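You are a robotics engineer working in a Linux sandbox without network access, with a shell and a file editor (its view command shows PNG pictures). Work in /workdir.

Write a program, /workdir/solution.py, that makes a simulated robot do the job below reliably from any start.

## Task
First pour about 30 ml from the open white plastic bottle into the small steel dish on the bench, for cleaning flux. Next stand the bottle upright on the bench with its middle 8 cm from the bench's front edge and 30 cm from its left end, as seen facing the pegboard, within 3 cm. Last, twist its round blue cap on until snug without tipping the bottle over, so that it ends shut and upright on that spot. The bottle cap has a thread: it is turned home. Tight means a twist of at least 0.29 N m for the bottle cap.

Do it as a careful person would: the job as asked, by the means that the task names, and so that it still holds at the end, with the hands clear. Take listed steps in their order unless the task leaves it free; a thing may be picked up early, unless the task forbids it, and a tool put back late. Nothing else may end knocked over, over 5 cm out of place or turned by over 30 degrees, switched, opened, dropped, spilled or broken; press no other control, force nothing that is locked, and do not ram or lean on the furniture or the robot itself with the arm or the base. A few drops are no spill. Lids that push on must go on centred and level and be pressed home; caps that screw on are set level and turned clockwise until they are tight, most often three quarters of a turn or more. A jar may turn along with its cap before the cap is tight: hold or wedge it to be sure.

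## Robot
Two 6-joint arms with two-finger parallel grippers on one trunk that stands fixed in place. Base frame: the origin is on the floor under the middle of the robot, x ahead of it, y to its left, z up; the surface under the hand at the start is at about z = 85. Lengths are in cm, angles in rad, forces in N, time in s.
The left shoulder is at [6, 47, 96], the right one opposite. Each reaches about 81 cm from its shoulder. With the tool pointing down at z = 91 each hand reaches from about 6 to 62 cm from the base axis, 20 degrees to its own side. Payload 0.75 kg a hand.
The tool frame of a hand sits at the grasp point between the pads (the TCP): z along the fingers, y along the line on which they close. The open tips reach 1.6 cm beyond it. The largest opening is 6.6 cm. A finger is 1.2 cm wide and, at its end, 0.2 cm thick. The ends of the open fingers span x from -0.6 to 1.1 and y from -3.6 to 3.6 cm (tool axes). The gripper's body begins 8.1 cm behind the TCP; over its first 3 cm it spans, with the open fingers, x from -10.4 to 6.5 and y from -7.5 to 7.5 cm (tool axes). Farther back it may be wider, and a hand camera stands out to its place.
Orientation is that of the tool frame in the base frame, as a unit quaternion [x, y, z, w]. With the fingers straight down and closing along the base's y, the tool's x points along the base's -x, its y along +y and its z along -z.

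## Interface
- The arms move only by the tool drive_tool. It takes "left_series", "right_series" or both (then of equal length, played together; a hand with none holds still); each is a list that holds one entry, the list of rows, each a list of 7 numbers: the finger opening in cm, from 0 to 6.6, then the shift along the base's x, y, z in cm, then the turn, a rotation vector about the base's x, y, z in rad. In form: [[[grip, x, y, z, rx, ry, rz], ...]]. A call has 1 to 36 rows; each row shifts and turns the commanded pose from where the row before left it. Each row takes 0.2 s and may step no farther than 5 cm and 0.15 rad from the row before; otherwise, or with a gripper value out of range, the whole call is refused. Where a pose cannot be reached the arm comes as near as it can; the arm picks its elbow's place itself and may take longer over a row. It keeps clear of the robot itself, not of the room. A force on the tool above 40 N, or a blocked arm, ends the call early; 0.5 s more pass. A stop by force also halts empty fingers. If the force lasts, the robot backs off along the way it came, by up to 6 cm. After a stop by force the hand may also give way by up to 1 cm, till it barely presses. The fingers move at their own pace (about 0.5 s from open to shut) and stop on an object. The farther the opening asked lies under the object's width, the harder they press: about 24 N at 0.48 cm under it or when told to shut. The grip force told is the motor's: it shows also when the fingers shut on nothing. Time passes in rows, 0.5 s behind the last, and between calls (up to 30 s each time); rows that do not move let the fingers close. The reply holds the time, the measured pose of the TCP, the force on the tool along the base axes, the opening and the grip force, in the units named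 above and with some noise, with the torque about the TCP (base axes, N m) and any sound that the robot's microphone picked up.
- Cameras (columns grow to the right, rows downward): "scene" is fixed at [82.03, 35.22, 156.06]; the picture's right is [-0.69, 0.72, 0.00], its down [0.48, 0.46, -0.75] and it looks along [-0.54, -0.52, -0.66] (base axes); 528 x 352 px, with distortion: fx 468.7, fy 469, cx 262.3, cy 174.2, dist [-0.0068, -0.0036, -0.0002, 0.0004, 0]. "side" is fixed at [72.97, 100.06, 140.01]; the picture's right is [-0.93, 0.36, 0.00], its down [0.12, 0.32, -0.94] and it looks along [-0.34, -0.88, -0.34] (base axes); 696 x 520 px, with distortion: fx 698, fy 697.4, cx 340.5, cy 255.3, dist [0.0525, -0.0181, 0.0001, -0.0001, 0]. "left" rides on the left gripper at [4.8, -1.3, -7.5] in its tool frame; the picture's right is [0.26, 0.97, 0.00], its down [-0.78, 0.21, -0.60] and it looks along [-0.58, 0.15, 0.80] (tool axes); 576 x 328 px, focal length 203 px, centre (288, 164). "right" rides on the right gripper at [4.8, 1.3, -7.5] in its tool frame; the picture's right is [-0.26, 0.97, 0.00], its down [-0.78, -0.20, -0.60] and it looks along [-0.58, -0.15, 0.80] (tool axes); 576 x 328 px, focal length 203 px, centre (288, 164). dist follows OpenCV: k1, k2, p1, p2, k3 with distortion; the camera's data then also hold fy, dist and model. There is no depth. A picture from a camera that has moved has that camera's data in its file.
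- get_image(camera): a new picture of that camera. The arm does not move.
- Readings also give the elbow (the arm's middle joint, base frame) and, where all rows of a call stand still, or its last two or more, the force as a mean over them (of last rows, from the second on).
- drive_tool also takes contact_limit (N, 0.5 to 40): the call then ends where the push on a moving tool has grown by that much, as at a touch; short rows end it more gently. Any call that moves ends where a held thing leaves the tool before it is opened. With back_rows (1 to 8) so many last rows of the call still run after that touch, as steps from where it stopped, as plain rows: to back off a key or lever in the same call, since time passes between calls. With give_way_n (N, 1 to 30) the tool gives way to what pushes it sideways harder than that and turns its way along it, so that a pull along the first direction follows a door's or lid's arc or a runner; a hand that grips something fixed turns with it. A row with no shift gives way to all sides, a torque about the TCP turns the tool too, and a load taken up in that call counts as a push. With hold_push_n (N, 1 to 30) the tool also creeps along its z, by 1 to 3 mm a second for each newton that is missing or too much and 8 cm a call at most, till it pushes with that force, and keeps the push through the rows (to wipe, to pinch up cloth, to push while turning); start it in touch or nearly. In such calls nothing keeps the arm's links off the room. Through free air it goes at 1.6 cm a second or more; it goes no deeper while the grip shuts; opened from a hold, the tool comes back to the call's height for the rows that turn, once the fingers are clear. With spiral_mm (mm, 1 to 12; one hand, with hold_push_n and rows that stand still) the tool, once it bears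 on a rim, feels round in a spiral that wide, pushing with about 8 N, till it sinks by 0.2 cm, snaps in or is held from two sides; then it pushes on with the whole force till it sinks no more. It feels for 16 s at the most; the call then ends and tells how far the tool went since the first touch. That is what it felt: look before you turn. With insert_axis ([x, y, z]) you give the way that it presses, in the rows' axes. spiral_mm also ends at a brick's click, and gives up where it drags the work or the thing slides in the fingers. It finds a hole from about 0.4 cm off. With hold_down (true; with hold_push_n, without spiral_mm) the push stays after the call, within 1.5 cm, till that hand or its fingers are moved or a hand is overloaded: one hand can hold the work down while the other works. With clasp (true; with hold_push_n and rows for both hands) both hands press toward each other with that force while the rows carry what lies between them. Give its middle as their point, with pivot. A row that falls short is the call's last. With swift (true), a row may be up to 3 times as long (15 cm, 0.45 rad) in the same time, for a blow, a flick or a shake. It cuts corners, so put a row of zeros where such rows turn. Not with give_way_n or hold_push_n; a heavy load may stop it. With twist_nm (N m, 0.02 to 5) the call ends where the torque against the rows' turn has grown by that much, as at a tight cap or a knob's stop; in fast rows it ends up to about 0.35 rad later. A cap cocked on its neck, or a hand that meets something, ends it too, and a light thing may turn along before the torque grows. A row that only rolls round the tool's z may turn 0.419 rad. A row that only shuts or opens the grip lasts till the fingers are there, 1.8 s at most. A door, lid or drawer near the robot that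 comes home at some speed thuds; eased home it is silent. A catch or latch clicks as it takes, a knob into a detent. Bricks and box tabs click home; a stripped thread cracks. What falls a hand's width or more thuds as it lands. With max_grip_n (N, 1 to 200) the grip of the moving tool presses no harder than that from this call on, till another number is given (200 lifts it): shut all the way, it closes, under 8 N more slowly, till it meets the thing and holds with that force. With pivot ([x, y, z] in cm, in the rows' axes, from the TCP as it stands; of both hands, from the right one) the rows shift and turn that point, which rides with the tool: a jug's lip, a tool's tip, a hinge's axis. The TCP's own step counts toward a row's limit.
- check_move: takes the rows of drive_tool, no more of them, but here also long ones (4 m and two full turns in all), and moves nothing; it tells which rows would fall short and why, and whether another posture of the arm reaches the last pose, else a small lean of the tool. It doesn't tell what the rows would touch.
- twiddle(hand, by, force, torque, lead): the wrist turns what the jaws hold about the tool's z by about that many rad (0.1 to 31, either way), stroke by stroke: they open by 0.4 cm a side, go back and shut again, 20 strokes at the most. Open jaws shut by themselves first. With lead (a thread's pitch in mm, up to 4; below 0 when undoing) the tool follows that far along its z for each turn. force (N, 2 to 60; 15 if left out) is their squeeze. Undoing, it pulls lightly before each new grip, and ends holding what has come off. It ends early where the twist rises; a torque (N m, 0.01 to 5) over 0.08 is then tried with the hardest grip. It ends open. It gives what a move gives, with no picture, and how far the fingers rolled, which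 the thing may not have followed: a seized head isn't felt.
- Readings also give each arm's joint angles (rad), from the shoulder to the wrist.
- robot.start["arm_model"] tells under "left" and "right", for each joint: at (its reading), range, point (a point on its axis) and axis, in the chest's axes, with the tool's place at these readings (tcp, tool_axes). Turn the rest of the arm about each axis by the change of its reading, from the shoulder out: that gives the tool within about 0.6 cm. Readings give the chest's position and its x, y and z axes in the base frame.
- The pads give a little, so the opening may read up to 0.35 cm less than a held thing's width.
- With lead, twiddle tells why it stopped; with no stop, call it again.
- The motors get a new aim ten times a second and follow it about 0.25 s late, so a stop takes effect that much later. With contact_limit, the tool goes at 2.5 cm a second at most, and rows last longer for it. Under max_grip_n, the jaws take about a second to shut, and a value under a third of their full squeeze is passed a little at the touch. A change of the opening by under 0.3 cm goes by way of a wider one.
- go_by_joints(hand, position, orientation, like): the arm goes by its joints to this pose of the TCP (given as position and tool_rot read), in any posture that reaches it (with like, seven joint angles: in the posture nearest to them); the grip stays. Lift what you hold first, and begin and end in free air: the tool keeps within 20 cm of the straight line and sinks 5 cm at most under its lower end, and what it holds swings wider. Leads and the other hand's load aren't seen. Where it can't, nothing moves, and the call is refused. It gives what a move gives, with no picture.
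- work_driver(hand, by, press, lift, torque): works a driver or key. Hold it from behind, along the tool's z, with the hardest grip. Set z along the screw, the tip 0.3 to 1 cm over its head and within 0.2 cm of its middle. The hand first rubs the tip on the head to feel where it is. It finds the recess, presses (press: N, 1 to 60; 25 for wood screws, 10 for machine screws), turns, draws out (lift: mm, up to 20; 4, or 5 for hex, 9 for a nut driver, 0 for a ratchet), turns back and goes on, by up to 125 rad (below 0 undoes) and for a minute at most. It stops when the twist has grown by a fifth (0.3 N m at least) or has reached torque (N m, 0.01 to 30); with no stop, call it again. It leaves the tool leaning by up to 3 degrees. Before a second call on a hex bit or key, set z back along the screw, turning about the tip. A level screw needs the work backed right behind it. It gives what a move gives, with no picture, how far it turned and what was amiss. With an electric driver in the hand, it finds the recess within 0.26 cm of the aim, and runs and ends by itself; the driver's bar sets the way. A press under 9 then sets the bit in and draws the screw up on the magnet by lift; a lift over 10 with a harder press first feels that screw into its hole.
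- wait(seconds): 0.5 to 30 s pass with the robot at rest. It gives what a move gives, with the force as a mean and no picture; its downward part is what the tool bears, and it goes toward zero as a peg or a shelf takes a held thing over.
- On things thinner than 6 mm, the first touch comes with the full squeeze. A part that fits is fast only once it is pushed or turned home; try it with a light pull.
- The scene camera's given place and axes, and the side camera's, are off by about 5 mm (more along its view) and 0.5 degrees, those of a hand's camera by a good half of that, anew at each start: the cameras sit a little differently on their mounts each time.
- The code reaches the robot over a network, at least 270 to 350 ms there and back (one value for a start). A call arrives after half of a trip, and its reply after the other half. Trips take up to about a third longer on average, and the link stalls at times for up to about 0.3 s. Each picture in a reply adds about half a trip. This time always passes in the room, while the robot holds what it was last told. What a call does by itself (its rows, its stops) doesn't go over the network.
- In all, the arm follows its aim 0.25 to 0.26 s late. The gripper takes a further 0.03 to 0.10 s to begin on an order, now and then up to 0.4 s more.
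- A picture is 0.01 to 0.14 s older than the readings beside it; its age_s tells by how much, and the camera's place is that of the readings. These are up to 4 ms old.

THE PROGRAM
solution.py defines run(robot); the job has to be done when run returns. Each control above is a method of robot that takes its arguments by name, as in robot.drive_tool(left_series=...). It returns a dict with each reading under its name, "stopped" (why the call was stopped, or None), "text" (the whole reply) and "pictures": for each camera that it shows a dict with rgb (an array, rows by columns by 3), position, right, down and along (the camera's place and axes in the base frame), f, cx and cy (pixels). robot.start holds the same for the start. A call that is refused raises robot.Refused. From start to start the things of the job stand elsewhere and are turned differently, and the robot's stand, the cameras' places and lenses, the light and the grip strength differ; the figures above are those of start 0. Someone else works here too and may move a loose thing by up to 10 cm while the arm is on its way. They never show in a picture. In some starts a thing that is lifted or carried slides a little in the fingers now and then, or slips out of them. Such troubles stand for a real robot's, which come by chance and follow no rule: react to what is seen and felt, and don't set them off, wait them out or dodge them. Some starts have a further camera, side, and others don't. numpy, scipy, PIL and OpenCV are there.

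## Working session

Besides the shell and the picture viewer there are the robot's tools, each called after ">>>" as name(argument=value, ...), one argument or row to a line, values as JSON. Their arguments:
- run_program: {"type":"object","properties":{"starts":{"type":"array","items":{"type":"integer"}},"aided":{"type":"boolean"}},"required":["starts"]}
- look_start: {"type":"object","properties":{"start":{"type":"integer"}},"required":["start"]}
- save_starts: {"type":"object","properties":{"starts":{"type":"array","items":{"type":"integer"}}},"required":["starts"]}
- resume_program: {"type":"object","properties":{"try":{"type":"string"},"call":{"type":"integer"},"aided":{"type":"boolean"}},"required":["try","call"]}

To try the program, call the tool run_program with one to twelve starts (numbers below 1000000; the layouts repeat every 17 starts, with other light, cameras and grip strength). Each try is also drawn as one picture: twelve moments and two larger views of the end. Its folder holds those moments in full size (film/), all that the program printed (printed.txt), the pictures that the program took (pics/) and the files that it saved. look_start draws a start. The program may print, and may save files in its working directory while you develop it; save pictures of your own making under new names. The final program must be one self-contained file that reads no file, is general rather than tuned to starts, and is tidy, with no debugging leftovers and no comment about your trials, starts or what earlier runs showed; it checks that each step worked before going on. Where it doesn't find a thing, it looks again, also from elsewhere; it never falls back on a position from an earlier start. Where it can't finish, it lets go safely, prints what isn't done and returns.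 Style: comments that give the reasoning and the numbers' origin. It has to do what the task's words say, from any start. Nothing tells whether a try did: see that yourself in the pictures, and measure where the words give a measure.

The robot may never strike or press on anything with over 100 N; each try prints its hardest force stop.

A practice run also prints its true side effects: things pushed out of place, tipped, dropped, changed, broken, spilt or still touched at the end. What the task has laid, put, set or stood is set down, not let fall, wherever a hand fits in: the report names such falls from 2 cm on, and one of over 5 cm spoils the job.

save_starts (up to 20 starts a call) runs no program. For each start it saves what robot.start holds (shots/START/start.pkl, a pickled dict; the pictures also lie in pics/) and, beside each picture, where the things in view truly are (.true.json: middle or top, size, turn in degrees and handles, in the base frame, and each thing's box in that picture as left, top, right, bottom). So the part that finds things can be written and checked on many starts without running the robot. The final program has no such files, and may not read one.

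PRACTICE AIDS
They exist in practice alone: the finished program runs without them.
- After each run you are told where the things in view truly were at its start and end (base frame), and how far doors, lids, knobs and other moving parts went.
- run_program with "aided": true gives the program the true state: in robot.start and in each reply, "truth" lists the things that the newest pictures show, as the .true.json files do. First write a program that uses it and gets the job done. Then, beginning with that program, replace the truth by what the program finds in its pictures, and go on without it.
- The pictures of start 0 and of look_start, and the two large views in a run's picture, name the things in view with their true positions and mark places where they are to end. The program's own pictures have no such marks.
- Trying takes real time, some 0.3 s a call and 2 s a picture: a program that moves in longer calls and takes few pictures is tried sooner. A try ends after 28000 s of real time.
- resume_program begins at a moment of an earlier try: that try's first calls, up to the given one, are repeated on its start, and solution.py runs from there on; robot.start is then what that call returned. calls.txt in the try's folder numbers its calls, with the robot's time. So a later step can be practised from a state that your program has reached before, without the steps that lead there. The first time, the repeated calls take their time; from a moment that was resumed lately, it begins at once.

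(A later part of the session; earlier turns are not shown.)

View /workdir/runs/045_start501/film.png

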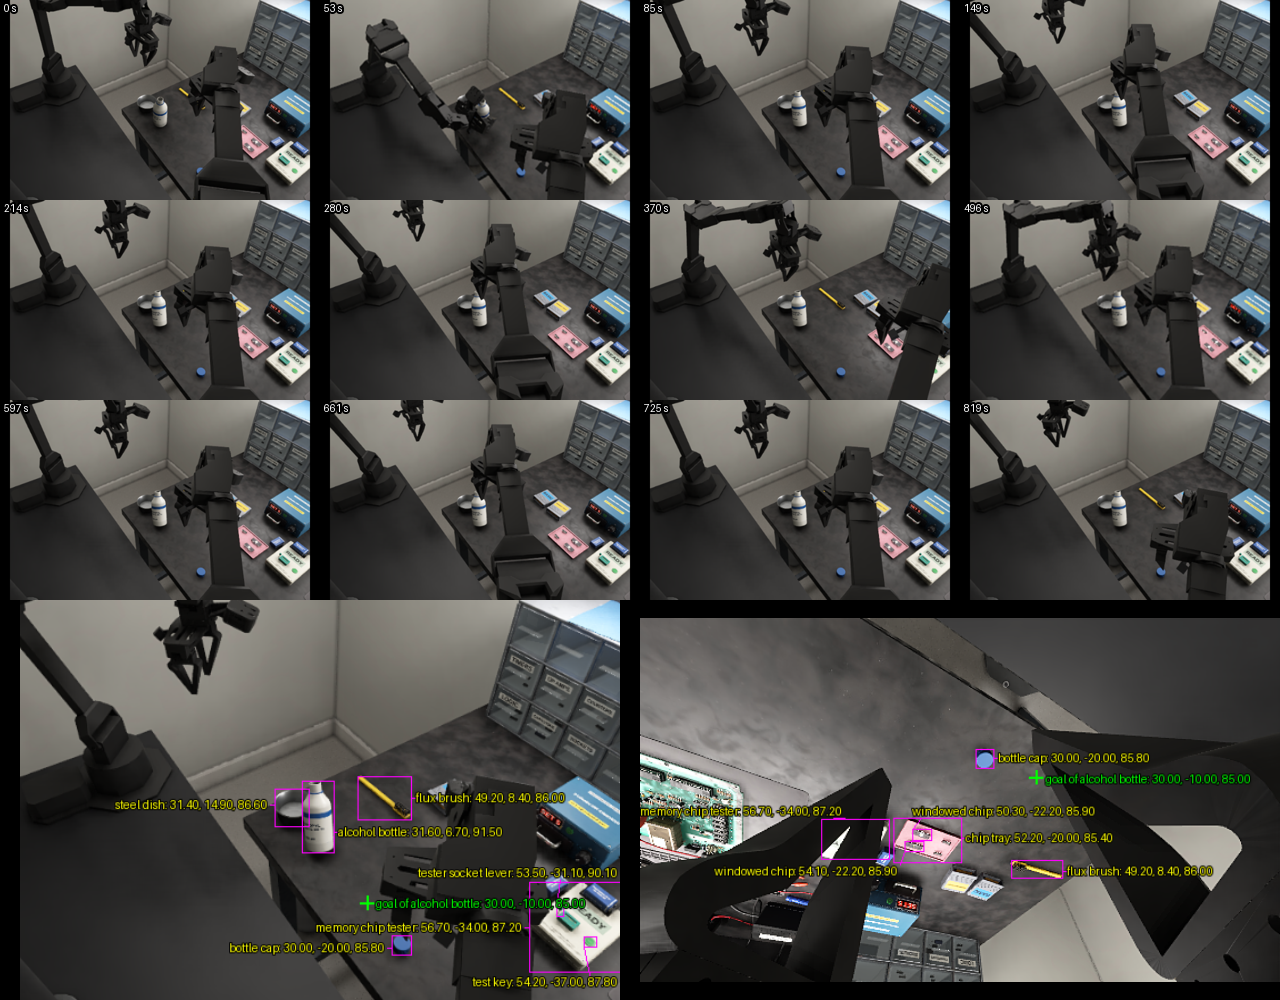

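```bash
cd /workdir; ls; ls dev; wc -l dev/*.py; cat final.sh dev.sh mk.sh nt.sh
```

```text
__pycache__
dev
dev.sh
dev_024
final.sh
mk.sh
nt.sh
pics
pnp.py
runs
shots
solution.py
start0
tab.py
a_head.py
b_arm.py
bak036
bak039
bak042
c_view.py
cal.py
capset.py
capt.py
capt2.py
carry_t.py
d2_bench.py
d_shape.py
data.py
e1.py
e10.py
e11.py
e12.py
e13.py
e14.py
e15.py
e16.py
e17.py
e2.py
e3.py
e4.py
e5.py
e6.py
e7.py
e8.py
e9.py
ed1.py
ed2.py
ed3.py
ed4.py
ed5.py
f_job.py
final_035.txt
final_038.txt
final_042.txt
fric.py
gauge.py
jl.py
jm.py
lg.py
lib0.py
lv.py
lv2.py
margins.py
mont.py
old_b_arm_021.txt
old_f_job.txt
old_f_job_021.txt
reach.py
reach2.py
reach3.py
rect.py
rig_dev.py
sagm.py
sagm2.py
st1.py
st2.py
st3.py
stale.py
stale2.py
stiff.py
strips.py
sub.py
t303.py
t303b.py
t303c.py
t303d.py
told.py
tw.py
x_seat.py
y_gauge.py
y_moved.py
y_short.py
y_survey.py
z_dev.py
    71 dev/a_head.py
   326 dev/b_arm.py
    66 dev/c_view.py
    47 dev/cal.py
    13 dev/capset.py
    23 dev/capt.py
    16 dev/capt2.py
    36 dev/carry_t.py
    81 dev/d2_bench.py
   221 dev/d_shape.py
    34 dev/data.py
    27 dev/e1.py
    21 dev/e10.py
    27 dev/e11.py
    20 dev/e12.py
    21 dev/e13.py
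    12 dev/e14.py
    26 dev/e15.py
    13 dev/e16.py
    14 dev/e17.py
    21 dev/e2.py
    14 dev/e3.py
    18 dev/e4.py
    80 dev/e5.py
    12 dev/e6.py
    11 dev/e7.py
    31 dev/e8.py
    16 dev/e9.py
    48 dev/ed1.py
    18 dev/ed2.py
    20 dev/ed3.py
    18 dev/ed4.py
    24 dev/ed5.py
   829 dev/f_job.py
    26 dev/fric.py
    13 dev/gauge.py
    20 dev/jl.py
    17 dev/jm.py
     6 dev/lg.py
    82 dev/lib0.py
    20 dev/lv.py
    22 dev/lv2.py
    10 dev/margins.py
    18 dev/mont.py
    22 dev/reach.py
    14 dev/reach2.py
    25 dev/reach3.py
    13 dev/rect.py
    22 dev/rig_dev.py
    23 dev/sagm.py
    14 dev/sagm2.py
    24 dev/st1.py
    18 dev/st2.py
    17 dev/st3.py
    18 dev/stale.py
    11 dev/stale2.py
    29 dev/stiff.py
    36 dev/strips.py
     6 dev/sub.py
    13 dev/t303.py
    17 dev/t303b.py
    19 dev/t303c.py
    11 dev/t303d.py
    16 dev/told.py
    12 dev/tw.py
    54 dev/x_seat.py
    30 dev/y_gauge.py
    13 dev/y_moved.py
     3 dev/y_short.py
    11 dev/y_survey.py
    35 dev/z_dev.py
  3035 total
#!/bin/sh
cd /workdir/dev; cat a_head.py c_view.py d_shape.py d2_bench.py b_arm.py f_job.py | grep -v '# DEV$' > ../solution.py
cd ..; python3 -m py_compile solution.py && wc solution.py
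#!/bin/sh
cd /workdir; ./mk.sh a_head c_view d_shape d2_bench b_arm f_job z_dev
#!/bin/sh
# ./mk.sh part... -> solution.py
cd /workdir/dev; for p in "$@"; do cat $p.py; done > ../solution.py; python3 -m py_compile ../solution.py
#!/bin/sh
# nt.sh run pattern
grep -E "$2" /workdir/runs/$1/notes.txt | sed 's/, /,/g' | cut -c1-${3:-210}
```

```bash
cd /workdir; cat dev/f_job.py
```

```text
# ---------------------------------------------------------------- the job

# Pairs of places from which the left and the right hand's cameras overlook the bench.
LOOKOUTS = [([24, 20, 113], [25, -20, 113]), ([26, 8, 112], [32, -32, 113]), ([22, 32, 113], [26, -8, 112])]
WORKPLACE = (np.array([38.0, 0.0]), 36)    # middle and radius of what both hands reach
# The left hand's two holds on the bottle, as pitch and height. The first keeps the hand above the
# dish. The second is flatter, so that the right hand can turn over the neck.
CARRY, STEADY = (28 * DEG, 6.3), (14 * DEG, 5.8)
CARRIED_AT = 4.5           # the bottle's foot over the bench: just enough to clear the dish (3.3 cm)
BESIDE = 8.6               # from the dish's axis to that of a bottle which hangs 2 cm clear of its rim
ML_PER_RAD = 370           # near level, what the bottle gives for more tilt: the moment of the surface about the lip
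ENOUGH_ML = POUR_ML - 7    # the last step overshoots, and more runs before the stream is cut
CROWDED = 8.7              # nearer to the bottle's axis, the gripper's body (6.5 cm) does not pass the neck
CAP_OPEN = 4.8             # a cm to spare on either side of the cap
WOUND_BACK, WOUND_UP = -2.6, 2.7           # the right wrist's roll at the start and the end of a stroke


def apart(a, b):
    return np.hypot(a[0] - b[0], a[1] - b[1])


class Job:
    def __init__(self, robot):
        self.robot, self.last = robot, robot.start
        self.left, self.right = Arm(self, "left"), Arm(self, "right")
        self.fixed = [name for name in ("scene", "side") if name in robot.start["pictures"]]
        self.places = {}           # where each thing was last seen standing
        self.sightings = []        # each camera's name and place when it saw where the bottle is to stand
        self.spots = {}            # that spot, as the fixed cameras see it
        self.spot = None           # and as the left arm reads it
        self.pitch = CARRY[0]      # the pitch of the left hand's present hold
        self.cramped = False       # whether the right hand found no room at the cap
        self.mouth = None          # where the right arm reads the bottle's mouth
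        self.dish = None           # the dish, as the right camera last saw it
        self.levels = []           # all readings of the level in it
        self.poured, self.stands, self.cap_on, self.tight = 0.0, False, False, False

    def call(self, name, **arguments):
        self.last = getattr(self.robot, name)(**arguments)
        return self.last

    def picture(self, camera):
        return self.robot.get_image(camera=camera)["pictures"][camera]

    # ------------------------------------------------------------ room to move

    def in_the_way(self, arm, but=None):
        """Balls round the other arm and round the things that stand on the bench."""
        other = self.right if arm is self.left else self.left
        taken = [hand.shape.name for hand in (arm, other) if hand.held]
        return np.vstack([other.body(other.here)] + [shape.balls(foot) for shape, foot in self.places.items()
                                                     if shape is not but and shape.name not in taken])

    def travel(self, arm, place, rot):
        """Swing to a pose; with the shoulder raised on the way, if it passes too near to something."""
        obstacles, start, goal = self.in_the_way(arm), arm.here, arm.reach(place, rot)
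        up = np.array([0, -0.22, 0, 0, 0, 0])      # this lifts the hand by about 10 cm

        def room(joints):
            balls = arm.body(joints)
            return min(gap(balls, obstacles), np.min(balls[:, 2] - balls[:, 3]) - BENCH_Z)

        def merit(route):
            return min(needed, *(room(q) for a, b in zip([start] + route, route) for q in np.linspace(a, b, 10)))

        needed = min(3, room(start), room(goal)) - 0.5
        routes = [[goal], [(start + goal) / 2 + up, goal], [start + up, goal], [goal + up, goal], [start + up, goal + up, goal]]
        route = max(routes, key=merit)
        if len(route) > 1 or merit(route) < 1: self.note('  travel', arm.side, place, needed, [round(float(merit(r)), 1) for r in routes])  # DEV
        for joints in route:
            arm.swing(joints)
        arm.rest()

    def park(self, arm):
        """Take a hand to its own side: high up if it is empty, low over the bench if it holds the cap."""
        place = np.array([36, 24, 91] if arm.held else [23, 30, 111]) * [1, np.sign(arm.shoulder[1]), 1]
        if np.linalg.norm(arm.pose[0] - place) > 3:
            self.travel(arm, place, arm.down(place))

    # ------------------------------------------------------------ finding things

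    def look_round(self, lookouts):
        """Move the empty hands to a pair of lookouts; gives the views of all cameras that are free."""
        views = {}
        for arm, place in zip((self.left, self.right), np.array(lookouts, float)):
            pose = place, aim(-0.2 * np.sign(arm.shoulder[1]), 92 * DEG)
            if not arm.held and arm.room([pose], self.in_the_way(arm)) > 3:
                self.travel(arm, *pose)
                views[arm.side] = arm.view()
        return {name: View(self.picture(name)) for name in self.fixed} | views

    def candidates(self, shape, views):
        """Where a thing may stand, those places first on which several views agree."""
        finds = [[find for find in shape.search(view, *WORKPLACE) if find.match > 0.6 * shape.sure] for view in views.values()]
        ranked = []
        for find in sum(finds, []):        # the fixed cameras come first, and give the better place
            if all(apart(find.foot, foot) > 5 for _, foot in ranked):
                votes = [max([0] + [other.match for other in some if apart(other.foot, find.foot) < 5]) for some in finds]
                ranked.append((np.linalg.norm(votes), np.r_[find.foot[:2], BENCH_Z]))
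        ranked.sort(key=lambda entry: -entry[0])
        self.note(' candidates', shape.name, *[np.r_[foot[:2], votes] for votes, foot in ranked[:3]], self.tell(shape))  # DEV
        return [foot for votes, foot in ranked[:3] if votes > shape.sure]

    def spot_by(self, view):
        """The bottle's spot by the bench's edges in one view, in which the things must not pass for an edge."""
        feet, screens = [], []
        for shape, place in self.places.items():
            seen = shape.find(view, place, 4.5)
            feet.append(seen.foot if seen else place)
            screens += list(shape.balls(feet[-1], margin=1.2 if seen else 3))
        view.screens = screens
        if not view.hand:
            view.screens += [*self.left.silhouette(), *self.right.silhouette()]
        return spot_in(view, np.array(feet))

    def sight_spot(self, views):
        """Believe the spot only where two cameras that stand apart see it within their errors (7 cm in all).

        A line on the floor or the wall may pass for an edge, but from elsewhere it seems to lie elsewhere.
        """
        self.sightings += [(name, view.eye, spot) for name, view in views.items() if (spot := self.spot_by(view)) is not None]
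        agreed = [(name, spot) for name, eye, spot in self.sightings
                  if any(apart(eye, other_eye) > 10 and apart(spot, other) < 7 for _, other_eye, other in self.sightings)]
        self.note(' edges', *[(name, spot) for name, _, spot in self.sightings], len(agreed))  # DEV
        self.spots = {name: spot for name, spot in agreed if name in self.fixed}
        if agreed and self.spot is None:
            self.spot = agreed[0][1]

    def survey(self):
        """Find the three things and the bottle's spot, looking from further places while one is missing."""
        for lookouts in LOOKOUTS:
            missing = [shape for shape in (BOTTLE, DISH, CAP) if shape not in self.places]
            if not missing and self.spots:
                return
            views = self.look_round(lookouts)
            for shape in missing:
                self.places.update({shape: foot for foot in self.candidates(shape, views)[:1]})
            if self.places and not self.spots:
                self.sight_spot(views)

    def guesses(self, shape):
        if shape in self.places:
            yield self.places.pop(shape)
        for lookouts in LOOKOUTS:
            yield from self.candidates(shape, self.look_round(lookouts))

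    def locate(self, shape, look):
        """Find a thing close up, as someone may have moved it. `look` brings a camera to a guess."""
        for guess in self.guesses(shape):
            for _ in range(3):
                self.places[shape] = guess
                try:
                    seen = look(guess)
                except OutOfReach:
                    seen = None
                finally:
                    del self.places[shape]
                self.note(' locate', shape.name, guess, *(seen or ()), self.tell(shape))  # DEV
                if seen is None:
                    break
                moved, guess = apart(seen.foot, guess), np.r_[seen.foot[:2], BENCH_Z]
                if moved < 4:
                    self.places[shape] = guess
                    return seen
        raise Trouble(f"the {shape.name} is not to be found within reach")

    def way_to_spot(self):
        """The shift from the standing bottle to its spot, if a fixed camera shows the bottle.

        Such a camera may be off by 3 cm, but it is off alike for the bottle and for the edges.
        """
        for name in self.fixed:
            view = View(self.picture(name))
            seen = BOTTLE.find(view, self.places[BOTTLE], 4.5)
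            if seen and name not in self.spots:        # what hid the edges may have moved by now
                self.sight_spot({name: view})
            self.note(' spot', name, seen and seen.foot, seen and seen.match, self.spots.get(name), 'arm', self.places[BOTTLE], self.tell(BOTTLE))  # DEV
            if seen and name in self.spots:
                return self.spots[name] - view.at_height(seen.foot, BENCH_Z)
        return None

    # ------------------------------------------------------------ lifting and setting down

    def lift(self, arm, height):
        """Raise the held thing's foot by `height`, looking at each step whether it comes along."""
        floor, slid = arm.carried.foot[2], 0.0
        for step in (1.0, 1.0, 1.3, 1.5, 1.5):
            missing = floor + height - arm.carried.foot[2]
            if missing > 0.5:
                arm.rise(min(step, missing), step=1)
                before = arm.held
                arm.check_hold(ignore=0.15)
                slid += np.linalg.norm(arm.held.foot - before.foot + (arm.held.axis - before.axis) * arm.shape.height / 2)
                if slid > 0.7:
                    raise Trouble(f"the {arm.shape.name} slides in the {arm.side} hand")

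    def set_down(self, arm, foot, rot):
        """Stand the held thing on the bench at `foot`, and open the hand."""
        arm.settle(*arm.carrying(foot + UP * 1.2, UP, rot), within=0.25)
        if not arm.sink(3):
            raise Trouble(f"the {arm.shape.name} does not come to rest on the bench")
        arm.rest()
        self.note(' down', arm.carried.foot, arm.carried.axis[:2] / DEG, self.tell(arm.shape))  # DEV
        return arm.carried.foot

    # ------------------------------------------------------------ the bottle

    def way_to_bottle(self, foot, hold):
        """The left hand's poses on its way to the bottle: a look from above, then three ever nearer."""
        pitch, height = hold
        obstacles = self.in_the_way(self.left, but=BOTTLE)

        def way(azimuth):
            ahead = heading(azimuth)
            return [(foot + UP * 18 - ahead * 9, aim(azimuth, 50 * DEG))] + [
                (foot + UP * (height + up) - ahead * back, aim(azimuth, pitch)) for back, up in ((8, 3.5), (4.5, 0.7), (0, 0))]

        def merit(azimuth):
            poses = way(azimuth)
            ease = self.left.ease(poses + [(poses[-1][0] + UP * 7, poses[-1][1])])
            return 8 * min(ease, 0.35) + 2 * min(self.left.room(poses, obstacles), 2.5) - abs(azimuth + 20 * DEG)

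        azimuth = max(np.arange(-120, 41, 5) * DEG, key=merit)
        if merit(azimuth) == -np.inf:
            raise OutOfReach("the bottle is out of the left hand's reach")
        self.note('  way', azimuth / DEG, self.left.ease(way(azimuth)), self.left.room(way(azimuth), obstacles))  # DEV
        return azimuth, way(azimuth)

    def grasp_bottle(self, hold):
        left = self.left

        def look(guess):
            self.travel(left, *self.way_to_bottle(guess, hold)[1][0])
            return BOTTLE.find(left.view(), guess, 13)

        def see_again():
            again = BOTTLE.find(left.view(), seen.foot, 2)
            self.note(' near', left.pose[0], again and (again.foot, again.axis[:2] / DEG, again.match), self.tell(BOTTLE))  # DEV
            if again is None:
                raise Trouble("the bottle is no longer before the left hand")
            return again

        left.grip = OPEN
        self.park(self.right)
        seen = self.locate(BOTTLE, look)
        to_spot = self.way_to_spot()
        way = self.way_to_bottle(seen.foot, hold)[1]
        (far, near, at), rot = [place - seen.foot for place, _ in way[1:]], way[-1][1]
        self.travel(left, seen.foot + far, rot)
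        seen = left.level(see_again())
        left.settle(seen.foot + near, rot, within=0.15)
        seen = left.level(see_again())
        left.line(seen.foot + at, rot, step=1)
        seen = see_again()
        if abs((seen.foot - left.pose[0]) @ rot[:, 1]) > 0.2:      # or one pad would push it over
            left.settle(seen.foot + at, rot, within=0.15)
        self.places[BOTTLE], self.pitch = seen.foot, hold[0]
        left.take(BOTTLE, seen.foot)
        # The bottle is now midway between the pads. If it looks otherwise, the camera is off by that.
        off = (left.held.foot + left.held.axis * hold[1]) * [0, 1, 0]
        left.mount, left.held = left.mount - off, left.held._replace(foot=left.held.foot - off)
        self.places[BOTTLE] = left.carried.foot
        if to_spot is not None:
            self.spot = self.places[BOTTLE] + to_spot

    def take_bottle(self):
        self.grasp_bottle(CARRY)
        self.stands = False
        self.lift(self.left, CARRIED_AT)

    def hanging(self, place, azimuth):
        """The left hand's pose with the bottle upright over a place."""
        return self.left.carrying(np.r_[place[:2], self.places[BOTTLE][2] + CARRIED_AT], UP, aim(azimuth, self.pitch))

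    def way_to_carry(self, start, goal):
        """Places at most 4 cm apart, on a way that leads round the dish and stays over the bench as far as can be."""
        dish = np.r_[self.places.get(DISH, goal)[:2], 0]
        ring = [dish + (BESIDE + 1) * heading(k * np.pi / 6) for k in range(12)]

        def along(route, spacing):
            return np.vstack([np.linspace(a[:2], b[:2], int(apart(a, b) / spacing) + 2)[1:] for a, b in zip(route, route[1:])])
< truncated lines 284-525 >
...reach=0.6) for guess in guesses), key=lambda s: s.match)
        seen = shape.fit(view, seen.foot + (seen.axis - UP) * CAP.height, UP, lean=3 * DEG, reach=0.3)
        self.note(' cap', self.right.pose[0], seen.foot, seen.axis[:2] / DEG, seen.match, self.tell(CAP))  # DEV
        if seen.match < shape.sure:
            raise Trouble("the cap is no longer under the right hand")
        return seen

    def over_cap(self, shape, foot, rot, above, within):
        """Come to `above` cm over the cap's top. Gives its foot as seen from there."""
        self.right.settle(foot + UP * (CAP.height + above), rot, within)
        seen = self.see_cap(shape, foot, 0.6)
        if angle_between(seen.axis, UP) > 10 * DEG:
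            raise Trouble("the cap does not lie level")
        if shape is CAP_NEAR:
            seen = self.right.level(seen)
        return seen.foot + (seen.axis - UP) * CAP.height

    def grip_cap(self, shape, foot, rot, above):
        """Shut on the cap from `above` cm over its top, with its middle on the wrist's axis."""
        right = self.right
        foot = self.over_cap(shape, foot, rot, above, 0.1)
        if apart(foot, right.pose[0]) > 0.13:
            right.settle(foot + UP * (CAP.height + above), rot, 0.08)
        right.take(shape, foot)

    def find_cap(self):
        """The cap's foot, as seen from high above it."""
        right = self.right

        def look(guess):
            self.travel(right, guess + UP * 20 - 2 * heading(right.azimuth_to(guess)), right.down(guess, -0.8))
            view = right.view()
            seen = CAP.find(view, guess, 13)
            seen = seen and CAP_TOP.fit(view, seen.foot, UP, reach=0.3)
            return seen if seen and seen.match > 0.8 * CAP_TOP.sure else None

        seen = self.locate(CAP, look)
        return seen.foot + (seen.axis - UP) * CAP.height

    def roll_with_room(self, foot, heights, rolls=np.arange(WOUND_BACK, WOUND_UP, 0.2)):
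        """The roll, early in `rolls` if it can be, at which the right hand has room at these heights over the cap."""
        right, obstacles = self.right, self.in_the_way(self.right, but=CAP)
        rooms = np.array([right.room([(foot + UP * up, right.down(foot, roll)) for up in heights], obstacles) for roll in rolls])
        best = np.argmax(np.minimum(rooms, 3) - abs(rolls - rolls[0]) / 6)
        self.note(' pick', heights, rolls[best], rooms[best])  # DEV
        self.cramped = rooms[best] < 0
        if self.cramped:
            raise Trouble("the right hand has no room at the cap")
        return rolls[best]

    def pick_cap(self):
        right = self.right
        right.grip = CAP_OPEN
        foot = self.find_cap()
        roll = self.roll_with_room(foot, (1.9, 5, 8.5))
        # At 8.5 cm the gripper's body passes over the bottle.
        other_roll = self.roll_with_room(foot, (8.5,), roll + np.linspace(1.7, 2.9, 7) * (1 if roll < 0 else -1))
        sightings = []
        for next_roll in (other_roll, roll, None):
            place, rot = right.pose
            sightings.append((place, rot, (foot + UP * CAP.height - place) @ rot))
            if next_roll is not None:
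                self.travel(right, foot + UP * 8.5, right.down(foot, next_roll))
                seen = self.see_cap(CAP_TOP, foot, 1.5)
                foot = seen.foot + (seen.axis - UP) * CAP.height
        foot = right.calibrate(sightings) - UP * CAP.height
        rot = right.down(foot, roll)
        foot = self.over_cap(CAP_NEAR, foot, rot, 2, 0.3)
        # The camera may also sit a cm nearer to the tips or farther off. A light touch on the bench tells.
        if not right.sink(3.6):
            raise Trouble("the fingertips do not find the bench beside the cap")
        error = right.pose[0][2] - TIPS - foot[2]
        self.note(' bench', right.pose[0], error, right.reading('wrist_force'))  # DEV
        right.rise(0.6)
        if abs(error) > 1.6:
            raise Trouble("the right hand comes to rest before it reaches the cap")
        right.mount = right.mount - [0, 0, error]
        self.grip_cap(CAP_NEAR, foot + UP * error, rot, 0.3)           # the tips end 0.3 cm over the bench
        self.places[CAP] = right.carried.foot
        self.lift(right, 2)

    def see_neck(self, mouth, within):
        """The bottle under the held cap, and the view."""
        right = self.right
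        view = right.view()
        right.check_hold(view=view, first_try=Shape.pull, shift=0.05, lean=0.5 * DEG, reach=0.25)     # it seldom slides
        if angle_between(right.held.axis, -UP) > 10 * DEG:
            raise Trouble("the cap has turned in the fingers")
        view.screens = list(CAP.balls(*right.carried[:2], margin=-0.1))
        seen = NECK.fit(view, mouth - UP * BOTTLE.height, UP, reach=0.4) if within < 1 else NECK.find(view, mouth, within)
        if seen is None or seen.match < NECK.sure:
            raise Trouble("the bottle's neck is not to be seen under the cap")
        self.note(' mouth', seen.foot + seen.axis * BOTTLE.height, seen.axis[:2] / DEG, seen.match, 'cap', right.carried.foot, self.tell(CAP), self.tell(BOTTLE))  # DEV
        return seen, view

    def seat_cap(self):
        """Lower the cap onto the neck by sight, till it sinks to the thread.

        It has under a mm of play, about as much as the joints scatter. So it often meets the rim
        first, and would be cocked if it were pushed about there. It is lifted and aimed anew.
        """
        right = self.right
        mouth = self.left.carried.foot + UP * BOTTLE.height
        rot = right.down(mouth, WOUND_BACK)
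        right.rise(mouth[2] + 4 - right.carried.foot[2])
        # The two arms' readings differ by up to 3.5 cm in height. The spot may be at the edge of reach.
        self.travel(right, *right.carrying(mouth + UP * 6.5 - 2 * heading(right.azimuth_to(mouth)), UP, rot))
        mouth = right.level(self.see_neck(mouth, 4)[0]).foot + UP * BOTTLE.height
        right.settle(*right.carrying(mouth + UP * 2, UP, rot), within=0.2)
        seen, view = self.see_neck(mouth, 0.5)
        mouth = right.level(seen).foot + UP * BOTTLE.height
        mouth = view.at_height(mouth, mouth[2] - 0.33)     # the white bottle looks that much nearer than it is
        drifts, heights = [np.zeros(3)], [mouth[2]]
        for _ in range(20):
            aimed = mouth - np.mean(drifts, axis=0)
            right.settle(*right.carrying(aimed + UP * 0.5, UP, rot), within=0.06)
            right.sink(2.2)
            self.note(' touch', mouth - right.carried.foot, self.tell(CAP), self.tell(BOTTLE))  # DEV
            if mouth[2] - right.carried.foot[2] > 0.55:    # on the rim it is 0 deep, on the thread 0.9 cm
                seen = CAP_TOP.fit(right.view(), *right.carried[:2])
                self.note(' in', seen.axis[:2] / DEG, seen.match)  # DEV
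                if angle_between(seen.axis, UP) < 8 * DEG:
                    self.mouth, self.cap_on = mouth, True
                    del self.places[CAP]
                    return
                right.rise(3, step=1)
                right.check_hold()
                continue
            # The touches tell the mouth's height, and with it the distance along the line of sight.
            # The higher ones count, as the cap may also stick half way in.
            heights.append(right.carried.foot[2])
            seen, view = self.see_neck(mouth, 0.5)
            mouth = view.at_height(seen.foot + seen.axis * BOTTLE.height, np.percentile(heights, 70))
            drifts.append((right.carried.foot - aimed) * [1, 1, 0])
            self.note(' rim', (right.carried.foot - mouth) @ right.pose[1], 'dz', (seen.foot + seen.axis * BOTTLE.height - mouth)[2], 'drift', drifts[-1])  # DEV
            right.rise(0.9, step=0.6)
        raise Trouble("the cap does not go onto the neck")

    def leave_cap(self, pushing):
        """Open the right hand and raise it. A push that is still on would sink the open hand by a cm,
        so it is taken off in the same row; the thread then holds the cap down."""
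        right = self.right
        right.grip, right.held = CAP_OPEN, None
        right.drive([np.r_[UP * 1.8 * pushing, 0, 0, 0], np.zeros(6), np.zeros(6)])
        right.rise(3, step=1.5)

    def twist(self):
        """The torque against turning the cap on."""
        return -float(self.right.reading("wrist_torque") @ self.right.lean.T @ self.right.pose[1][:, 2])

    def snug(self):
        """Turn on by small steps while the twist rises, and tell whether the cap is tight.

        The reading holds up to 0.1 N m of the wrist's own friction. Far beyond that margin the cap
        would climb out of the fingers.
        """
        twists = []
        while len(twists) < 5 or (len(twists) < 20 and twists[-1] > 0.17):
            self.right.roll(0.017)
            twists.append(self.twist())
            self.note(' snug', self.right.joints[5], twists[-1], self.right.opening, self.tell(CAP))  # DEV
            if twists[-1] > TIGHT_NM + 0.15 or sum(twist > TIGHT_NM + 0.08 for twist in twists) > 3:
                return True
        return False

    def stroke(self):
        """Turn the cap on till it is tight or the wrist is wound up."""
        right = self.right
        for _ in range(12):
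            left_over = WOUND_UP - 0.3 - right.joints[5]
            if left_over < 0.2:
                break
            # Slowly, since at the end the twist rises by 0.5 N m in 0.1 rad.
            stopped = right.roll(min(left_over, 1.75), step=0.05, hold_push_n=3, twist_nm=0.2)
            self.note(' roll', stopped, right.joints[5], self.twist(), right.pose[0], right.opening, self.tell(CAP), self.tell(BOTTLE))  # DEV
            if (stopped or self.twist() > 0.2) and self.snug():
                return True
        return False

    def tighten(self):
        right = self.right
        foot = self.mouth - UP * 0.9
        for _ in range(4):
            # A fresh grip puts the cap on the wrist's axis, so that turning does not drag the bottle.
            rot = right.down(foot, WOUND_BACK)
            self.travel(right, foot + UP * 4.5, rot)
            self.grip_cap(CAP_TOP, self.over_cap(CAP_TOP, foot, rot, 2, 0.3), rot, 0.15)
            tight = self.stroke()
            foot = right.carried.foot
            self.leave_cap(pushing=True)
            if tight:
                seen = self.see_cap(CAP_TOP, foot, 0.6)
                self.note(' shut', self.mouth - seen.foot, self.tell(CAP), self.tell(BOTTLE))  # DEV
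                if angle_between(seen.axis, UP) > 10 * DEG or self.mouth[2] - seen.foot[2] < 0.7:
                    raise Trouble("the cap is stuck without being home")
                self.tight = True
                return
        raise Trouble("the cap does not get tight")

    def close(self):
        self.tag = 'steady'  # DEV
        self.grasp_bottle(STEADY)
        if apart(self.places[BOTTLE], self.spot) > 2.3:
            raise Trouble("the bottle has left its spot")
        self.left.rest()
        if self.cap_on:
            self.find_cap_on_neck()
        else:
            self.tag = 'cap'  # DEV
            if not self.right.held:
                self.pick_cap()
            self.tag = 'seat'  # DEV
            self.seat_cap()
            self.leave_cap(pushing=False)
        self.tag = 'turn'  # DEV
        self.tighten()
        self.tag = 'end'  # DEV
        self.park(self.right)
        self.release_bottle()

    def find_cap_on_neck(self):
        right = self.right
        foot = self.left.carried.foot + UP * (BOTTLE.height - 0.9)
        right.grip = CAP_OPEN
        self.travel(right, foot + UP * 9, right.down(foot, WOUND_BACK))
        try:
            seen = self.see_cap(CAP_TOP, foot, 2.5)
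        except Trouble:
            self.cap_on = False
            raise
        self.mouth = seen.foot + (seen.axis - UP) * CAP.height + UP * 0.9

    # ------------------------------------------------------------ starting afresh

    def free_right(self):
        right = self.right
        if right.held and not self.cap_on:
            foot = self.places[CAP]
            right.held = right.held._replace(axis=-UP)     # the hand stays upright: a tilted cap drops flat
            if right.carried.foot[2] > foot[2] + 0.4:
                rot = right.pose[1]
                if apart(right.carried.foot, foot) > 2:
                    if apart(foot, self.spot) < CROWDED:
                        foot = np.r_[self.spot[:2] - [0, CROWDED + 2], foot[2]]
                    right.rise(4)
                    rot = right.down(foot, self.roll_with_room(foot, (1.9, 5, 8.5)))
                    self.travel(right, *right.carrying(foot + UP * 14, UP, rot))
                self.places[CAP] = self.set_down(right, foot, rot)
        if right.grip < CAP_OPEN:
            right.jaws(CAP_OPEN)
        if right.pose[1][2, 2] < -0.95 and right.pose[0][2] < 104:
            right.rise(107 - right.pose[0][2])
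        self.park(right)

    def free_left(self):
        left = self.left
        if left.held and left.carried.foot[2] > self.places[BOTTLE][2] + 0.5:
            foot = self.places[BOTTLE]
            if apart(left.carried.foot, foot) > 2:
                self.stand_bottle(foot)
                return
            self.places[BOTTLE] = self.set_down(left, foot, left.pose[1])
        if left.grip < OPEN:
            left.jaws(OPEN)
        if left.pose[0][2] < 102:
            self.withdraw_left()
        self.park(left)

    def let_go(self):
        """Set down what the hands hold, open them and take them out of the way."""
        self.tag = 'letgo'  # DEV
        for free in (self.free_right, self.free_left):
            for _ in range(2):
                try:
                    free()
                    break
                except (Trouble, self.robot.Refused) as trouble:
                    print("While letting go:", trouble)
                    self.note('LETGO', trouble)  # DEV

    def work(self):
        """Do whatever is still to be done."""
        if self.poured < ENOUGH_ML:
            self.survey()
            self.pour()
        if not self.tight:
            self.stand(within=1.9)
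            self.close()
        self.stand(within=2.4)


def run(robot):
    job = Job(robot)
    for _ in range(7):
        try:
            job.work()
            print(f"Done: about {job.poured:.0f} ml are poured, the bottle stands on its spot, and its cap is tight.")
            return
        except (Trouble, robot.Refused) as trouble:
            print("Starting afresh:", trouble)
            job.note('TROUBLE', trouble, job.tell(BOTTLE), job.tell(CAP), job.tell(DISH))  # DEV
            job.let_go()
    undone = {"pouring 30 ml into the dish": job.poured >= ENOUGH_ML, "standing the bottle on its spot": job.stands,
              "twisting the cap tight": job.tight}
    print("Not done:", "; ".join(step for step, done in undone.items() if not done) or "the last check")
```

```bash
cd /workdir; sed -n 280,528p dev/f_job.py
```

```text
        ring = [dish + (BESIDE + 1) * heading(k * np.pi / 6) for k in range(12)]

        def along(route, spacing):
            return np.vstack([np.linspace(a[:2], b[:2], int(apart(a, b) / spacing) + 2)[1:] for a, b in zip(route, route[1:])])

        def cost(route):
            x, y = along(route, 0.5).T
            unsafe = np.hypot(x - dish[0], y - dish[1]) < BESIDE - 1
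            if self.spot is not None:
                unsafe |= (x < self.spot[0] - FROM_FRONT + 2) | (y > self.spot[1] + FROM_END - 2)
            return len(x) + 5 * unsafe.sum()

        return along(min(([start, *via, goal] for count in range(3) for via in product(ring, repeat=count)), key=cost), 4)

    def carry_bottle(self, goal):
        """Bring the bottle over a place.

        It is open, so it stays low and upright: if it slips, it lands on its foot. The hold is felt
        after each short stretch, before the fingers can drag it over by its neck.
        """
        left = self.left
        closing = left.pose[1][:, 1]
        azimuth, wished = np.arctan2(-closing[0], closing[1]), self.way_to_bottle(np.r_[goal[:2], BENCH_Z], CARRY)[0]
        for place in self.way_to_carry(left.carried.foot, goal):
            azimuth = max(azimuth + np.arange(-15, 16, 3) * DEG,
                          key=lambda a: 6 * min(left.ease([self.hanging(place, a)]), 0.3) - abs(a - wished))
            left.line(*self.hanging(place, azimuth), step=1.6)
            self.note('  carry', place, azimuth / DEG, wished / DEG, left.ease([self.hanging(place, azimuth)]), left.carried.foot, self.tell(BOTTLE))  # DEV
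        left.check_hold()

    def stand_bottle(self, place):
        self.carry_bottle(place)
        self.places[BOTTLE] = self.set_down(self.left, np.r_[place[:2], self.places[BOTTLE][2]], self.left.pose[1])
        self.release_bottle()

    def release_bottle(self):
        """Open the left hand, see that the bottle stays standing, and draw back."""
        left = self.left
        left.jaws(OPEN)
        seen = BOTTLE.find(left.view(), self.places[BOTTLE], 2)
        self.withdraw_left()
        if seen is None:
            raise Trouble("the bottle does not stand where it was put")
        self.places[BOTTLE] = seen.foot

    def withdraw_left(self):
        place, rot = self.left.pose
        for back, up in ((8, 3.5), (6, 6), (3, 9)):
            pose = place - back * unit(rot[:, 2] * [1, 1, 0]) + UP * up, rot
            if self.left.ease([pose]) > 0:
                self.left.line(*pose, step=1.5)
                break
        self.park(self.left)

    # ------------------------------------------------------------ pouring

    def pouring(self, dish, azimuth, tilt, above=0.0):
        """The left hand's pose with the bottle tilted towards `azimuth` and its lip over the dish."""
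        ahead = heading(azimuth)
        axis, under = UP * np.cos(tilt) + ahead * np.sin(tilt), ahead * np.cos(tilt) - UP * np.sin(tilt)
        # The lip is 3.2 cm over the rim, which the shoulder then clears by 1.4 cm; while the bottle is
        # steeper, it is as high as keeps the foot 3 cm over the bench. The stream arcs forward by up to
        # 2.5 cm, and the last drops run back along the neck as far.
        height = max(6.5, 3 + 12.5 * axis[2] - 1.5 * under[2]) + above
        lip = dish + UP * height - 0.4 * ahead
        foot = lip - BOTTLE.height * axis - BODY[-1][0] * under
        return self.left.carrying(foot, axis, aim(azimuth, self.pitch + tilt))

    def way_to_pour(self, dish):
        """The direction in which to pour, and the pose from which the right camera watches from the side."""
        left, right = self.left, self.right

        def poses(azimuth):
            return [self.pouring(dish, azimuth, tilt * DEG, above) for tilt, above in ((30, 2), (65, 2.5), (72, 0), (95, 0))]

        def watching(azimuth, pitch, distance):
            # From 39 degrees up, the near rim leaves the far wall's foot free, and the neck its lower half.
            # The hand turns 10 degrees aside, so that the bottle shows between its fingers.
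            rot = aim(azimuth + 10 * DEG, pitch)
            return dish + UP * 1.5 - distance * aim(azimuth, 39 * DEG)[:, 2] - rot @ right.camera, rot

        def merit(option):
            azimuth, pitch, distance = option
            pose = watching(*option)
            return (20 * min(right.ease([pose]), 0.15) + 3 * min(right.room([pose], taken), 3.5) - distance / 3
                    - 5 * pitch - 2 * abs(azimuth - along - np.pi / 2))

        radial = left.azimuth_to(dish)
        along = max(radial + np.arange(-60, 61, 5) * DEG, key=lambda a: 5 * min(left.ease(poses(a)), 0.2) - abs(a - radial))
        taken = np.vstack([left.body(left.reach(*pose)) for pose in poses(along)])
        best = max(product(right.azimuth_to(dish) + np.arange(-45, 31, 15) * DEG, np.arange(50, 76, 6) * DEG,
                           (23, 26, 29, 33)), key=merit)
        self.note(' pour plan', radial / DEG, along / DEG, left.ease(poses(along)), best[0] / DEG, best[1] / DEG, best[2], right.room([watching(*best)], taken))  # DEV
        if merit(best) == -np.inf:
            raise OutOfReach("the dish is out of reach")
        return along, watching(*best)

    def watch(self):
        """A new view of the dish, which only the arm's creep has shifted in the picture."""
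        view = self.right.view()
        self.dish = DISH_RIM.pull(view, self.dish.foot, self.dish.axis, shift=0.1, lean=0.1 * DEG, reach=0.3)
        if self.dish.match < DISH_RIM.sure:
            raise Trouble("the dish is no longer under the bottle")
        return view

    def aim_lip(self, azimuth):
        """Where the dish stands by the left arm's readings, which differ from the right's by up to 3 cm.

        The right camera sees both the dish and the bottle, tilted too little to pour.
        """
        left = self.left
        target = np.r_[self.dish.foot[:2], self.places[BOTTLE][2]]
        for above in (2.5, 1.0):
            left.line(*self.pouring(target, azimuth, 64 * DEG, above), step=1.5, step_turn=0.06)
            left.rest()
            left.check_hold(ignore=0.3)
            view, dish, carried = self.watch(), self.dish, left.carried
            shifts = [dish.foot - target + np.array(step) for step in product((-2, -1, 0, 1, 2), (-2, -1, 0, 1, 2), (-0.7, 0.7))]
            seen = max((BOTTLE.pull(view, carried.foot + shift, carried.axis) for shift in shifts), key=lambda s: s.match)
            seen = BOTTLE.fit(view, seen.foot, seen.axis)
            self.note(' lip', dish.foot, dish.match, carried.foot + BOTTLE.height * carried.axis, seen.foot + BOTTLE.height * seen.axis, seen.match, np.arccos(seen.axis @ dish.axis) / DEG, np.arccos(carried.axis[2]) / DEG, self.tell(BOTTLE), self.tell(DISH))  # DEV
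            if seen.match < 0.5 * BOTTLE.sure or angle_between(seen.axis, carried.axis) > 12 * DEG:     # the hands hide half of it
                raise Trouble("the bottle cannot be made out over the dish")
            target = dish.foot + carried.foot - seen.foot + BOTTLE.height * (carried.axis - seen.axis)
        return target

    def gauge(self, looks):
        """Read how much the dish holds. Several looks outvote a glint on the liquid's edge."""
        for _ in range(looks):
            view = self.watch()
            self.levels.append(level_in(view, self.dish))
        dry = np.median(self.levels[:6])       # the first three tilts are too steep for anything to flow
        self.poured = volume(dry, np.median(self.levels[-looks:]))

    def trickle(self, target, azimuth, tilt, most, cut_at):
        """Tilt on by small steps from `tilt` to `most`, till the dish holds `cut_at` ml. Gives the tilt reached."""
        left = self.left
        try:
            while self.poured < cut_at and tilt < most:
                left.line(*self.pouring(target, azimuth, tilt), step=1, step_turn=0.03)
                left.rest()
                left.check_hold(ignore=0.5)
                self.gauge(looks=1)
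                self.note(' tilt', tilt / DEG, np.arccos(left.carried.axis[2]) / DEG, self.levels[-1], self.poured, self.dish.match, self.tell(BOTTLE))  # DEV
                # Half of what is missing, but enough to keep the stream from dying and dribbling.
                tilt += np.clip(0.5 * (POUR_ML - self.poured) / ML_PER_RAD, 0.4 * DEG, 1.4 * DEG)
        finally:
            if left.held:
                left.line(*self.pouring(target, azimuth, 60 * DEG, 1), step=1.5)       # briskly, to cut the stream off
        self.call("wait", seconds=1.5)
        self.gauge(looks=3)
        self.note(' poured', self.poured, *self.levels[-3:], 'dry', *self.levels[:6])  # DEV
        return tilt

    def pour(self):
        left, right = self.left, self.right
        azimuth = None

        def look(guess):
            nonlocal azimuth
            self.park(right)
            azimuth, watching = self.way_to_pour(guess)
            self.carry_bottle(guess - BESIDE * heading(azimuth))
            self.travel(right, *watching)
            return (DISH_NEAR if self.poured < 3 else DISH_RIM).find(right.view(), guess, 13)

        self.tag = 'grasp'  # DEV
        self.take_bottle()
        self.tag = 'dish'  # DEV
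        self.dish = right.level(self.locate(DISH, look))
        # The hand tilts before it turns to the dish. Flat and in line with the forearm, the wrist would be straight.
        place, upright = left.pose
        tilted = turn(upright[:, 1] * 30 * DEG) @ upright
        left.line(place, tilted, step_turn=0.06)
        target = self.aim_lip(azimuth)
        self.tag = 'pour'  # DEV
        self.gauge(looks=3)
        tilt = self.trickle(target, azimuth, 71 * DEG, 95 * DEG, ENOUGH_ML)
        if self.poured < 0.85 * POUR_ML:
            # Little ran after the cut. The top-up goes at most 2 degrees (13 ml) beyond the first pour,
            # lest a misread level overfill the dish. The brisk cut may have turned the bottle in the fingers.
            left.rest()
            left.check_hold(ignore=0.15)
            self.trickle(target, azimuth, tilt - 3.5 * DEG, tilt + 2 * DEG, POUR_ML - 3)
        self.park(right)
        for rot in (tilted, upright):
            left.line(place, rot, step=1.5, step_turn=0.06)
        self.places[DISH] = np.r_[target[:2], BENCH_Z]
        if self.poured < ENOUGH_ML:
            raise Trouble(f"the dish holds only {self.poured:.0f} ml")

    # ------------------------------------------------------------ standing it on its spot

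    def near_spot(self):
        """The spot itself, or a place up to 1.5 cm from it if the dish or the right arm's reach asks for that."""
        def room(place):
            return gap(BOTTLE.balls(place), DISH.balls(self.places[DISH]))

        def merit(place):
            joints = self.right.solve(place + UP * 17, self.right.down(place))      # with the cap over the neck
            return 5 * min(room(place), 0.5) + (0 if joints is None else 15 * min(joints[2], 0.62)) - apart(place, spot)

        spot = np.r_[self.spot[:2], BENCH_Z]
        place = max((spot + far * heading(k * np.pi / 6) for far in (0, 0.5, 1, 1.5) for k in range(12)), key=merit)
        if room(place) < -0.3:
            raise Trouble("the dish is on the bottle's spot")
        return place

    def cap_in_the_way(self):
        return CAP in self.places and not self.right.held and (self.cramped or apart(self.places[CAP], self.spot) < CROWDED)

    def stand(self, within):
        """See to it that the bottle stands free, at most `within` cm from its spot."""
        self.tag = 'stand'  # DEV
        if self.spot is None:
            self.survey()
        if self.spot is None:
            raise Trouble("the bench's edges are not to be found")
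        for _ in range(3):
            if self.left.held:
                if not self.cap_on and not self.right.held:
                    with suppress(Trouble):        # without its cap, the bottle can still be stood
                        self.find_cap()
                    if self.cap_in_the_way():
                        self.carry_bottle(self.spot + [4, 20, 0])
                        self.pick_cap()
                    self.park(self.right)
                self.stand_bottle(self.near_spot())
            if BOTTLE in self.places:
                to_spot = self.way_to_spot()
                if to_spot is not None:
                    self.spot = self.places[BOTTLE] + to_spot
                self.note(' stood', self.places[BOTTLE], self.spot, self.tell(BOTTLE))  # DEV
                self.stands = apart(self.places[BOTTLE], self.spot) < within
                if self.stands and not self.cap_in_the_way():
                    return
            self.take_bottle()
        raise Trouble("the bottle does not come to stand on its spot")

    # ------------------------------------------------------------ the cap

    def see_cap(self, shape, foot, within):
        """The cap from close above, standing near `foot`."""
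        view = self.right.view()
        guesses = [foot + np.array(step) * within for step in product((-0.5, 0, 0.5), (-0.5, 0, 0.5), (0,))]
        seen = max((CAP_TOP.pull(view, guess, UP, reach=0.6) for guess in guesses), key=lambda s: s.match)
        seen = shape.fit(view, seen.foot + (seen.axis - UP) * CAP.height, UP, lean=3 * DEG, reach=0.3)
        self.note(' cap', self.right.pose[0], seen.foot, seen.axis[:2] / DEG, seen.match, self.tell(CAP))  # DEV
        if seen.match < shape.sure:
```

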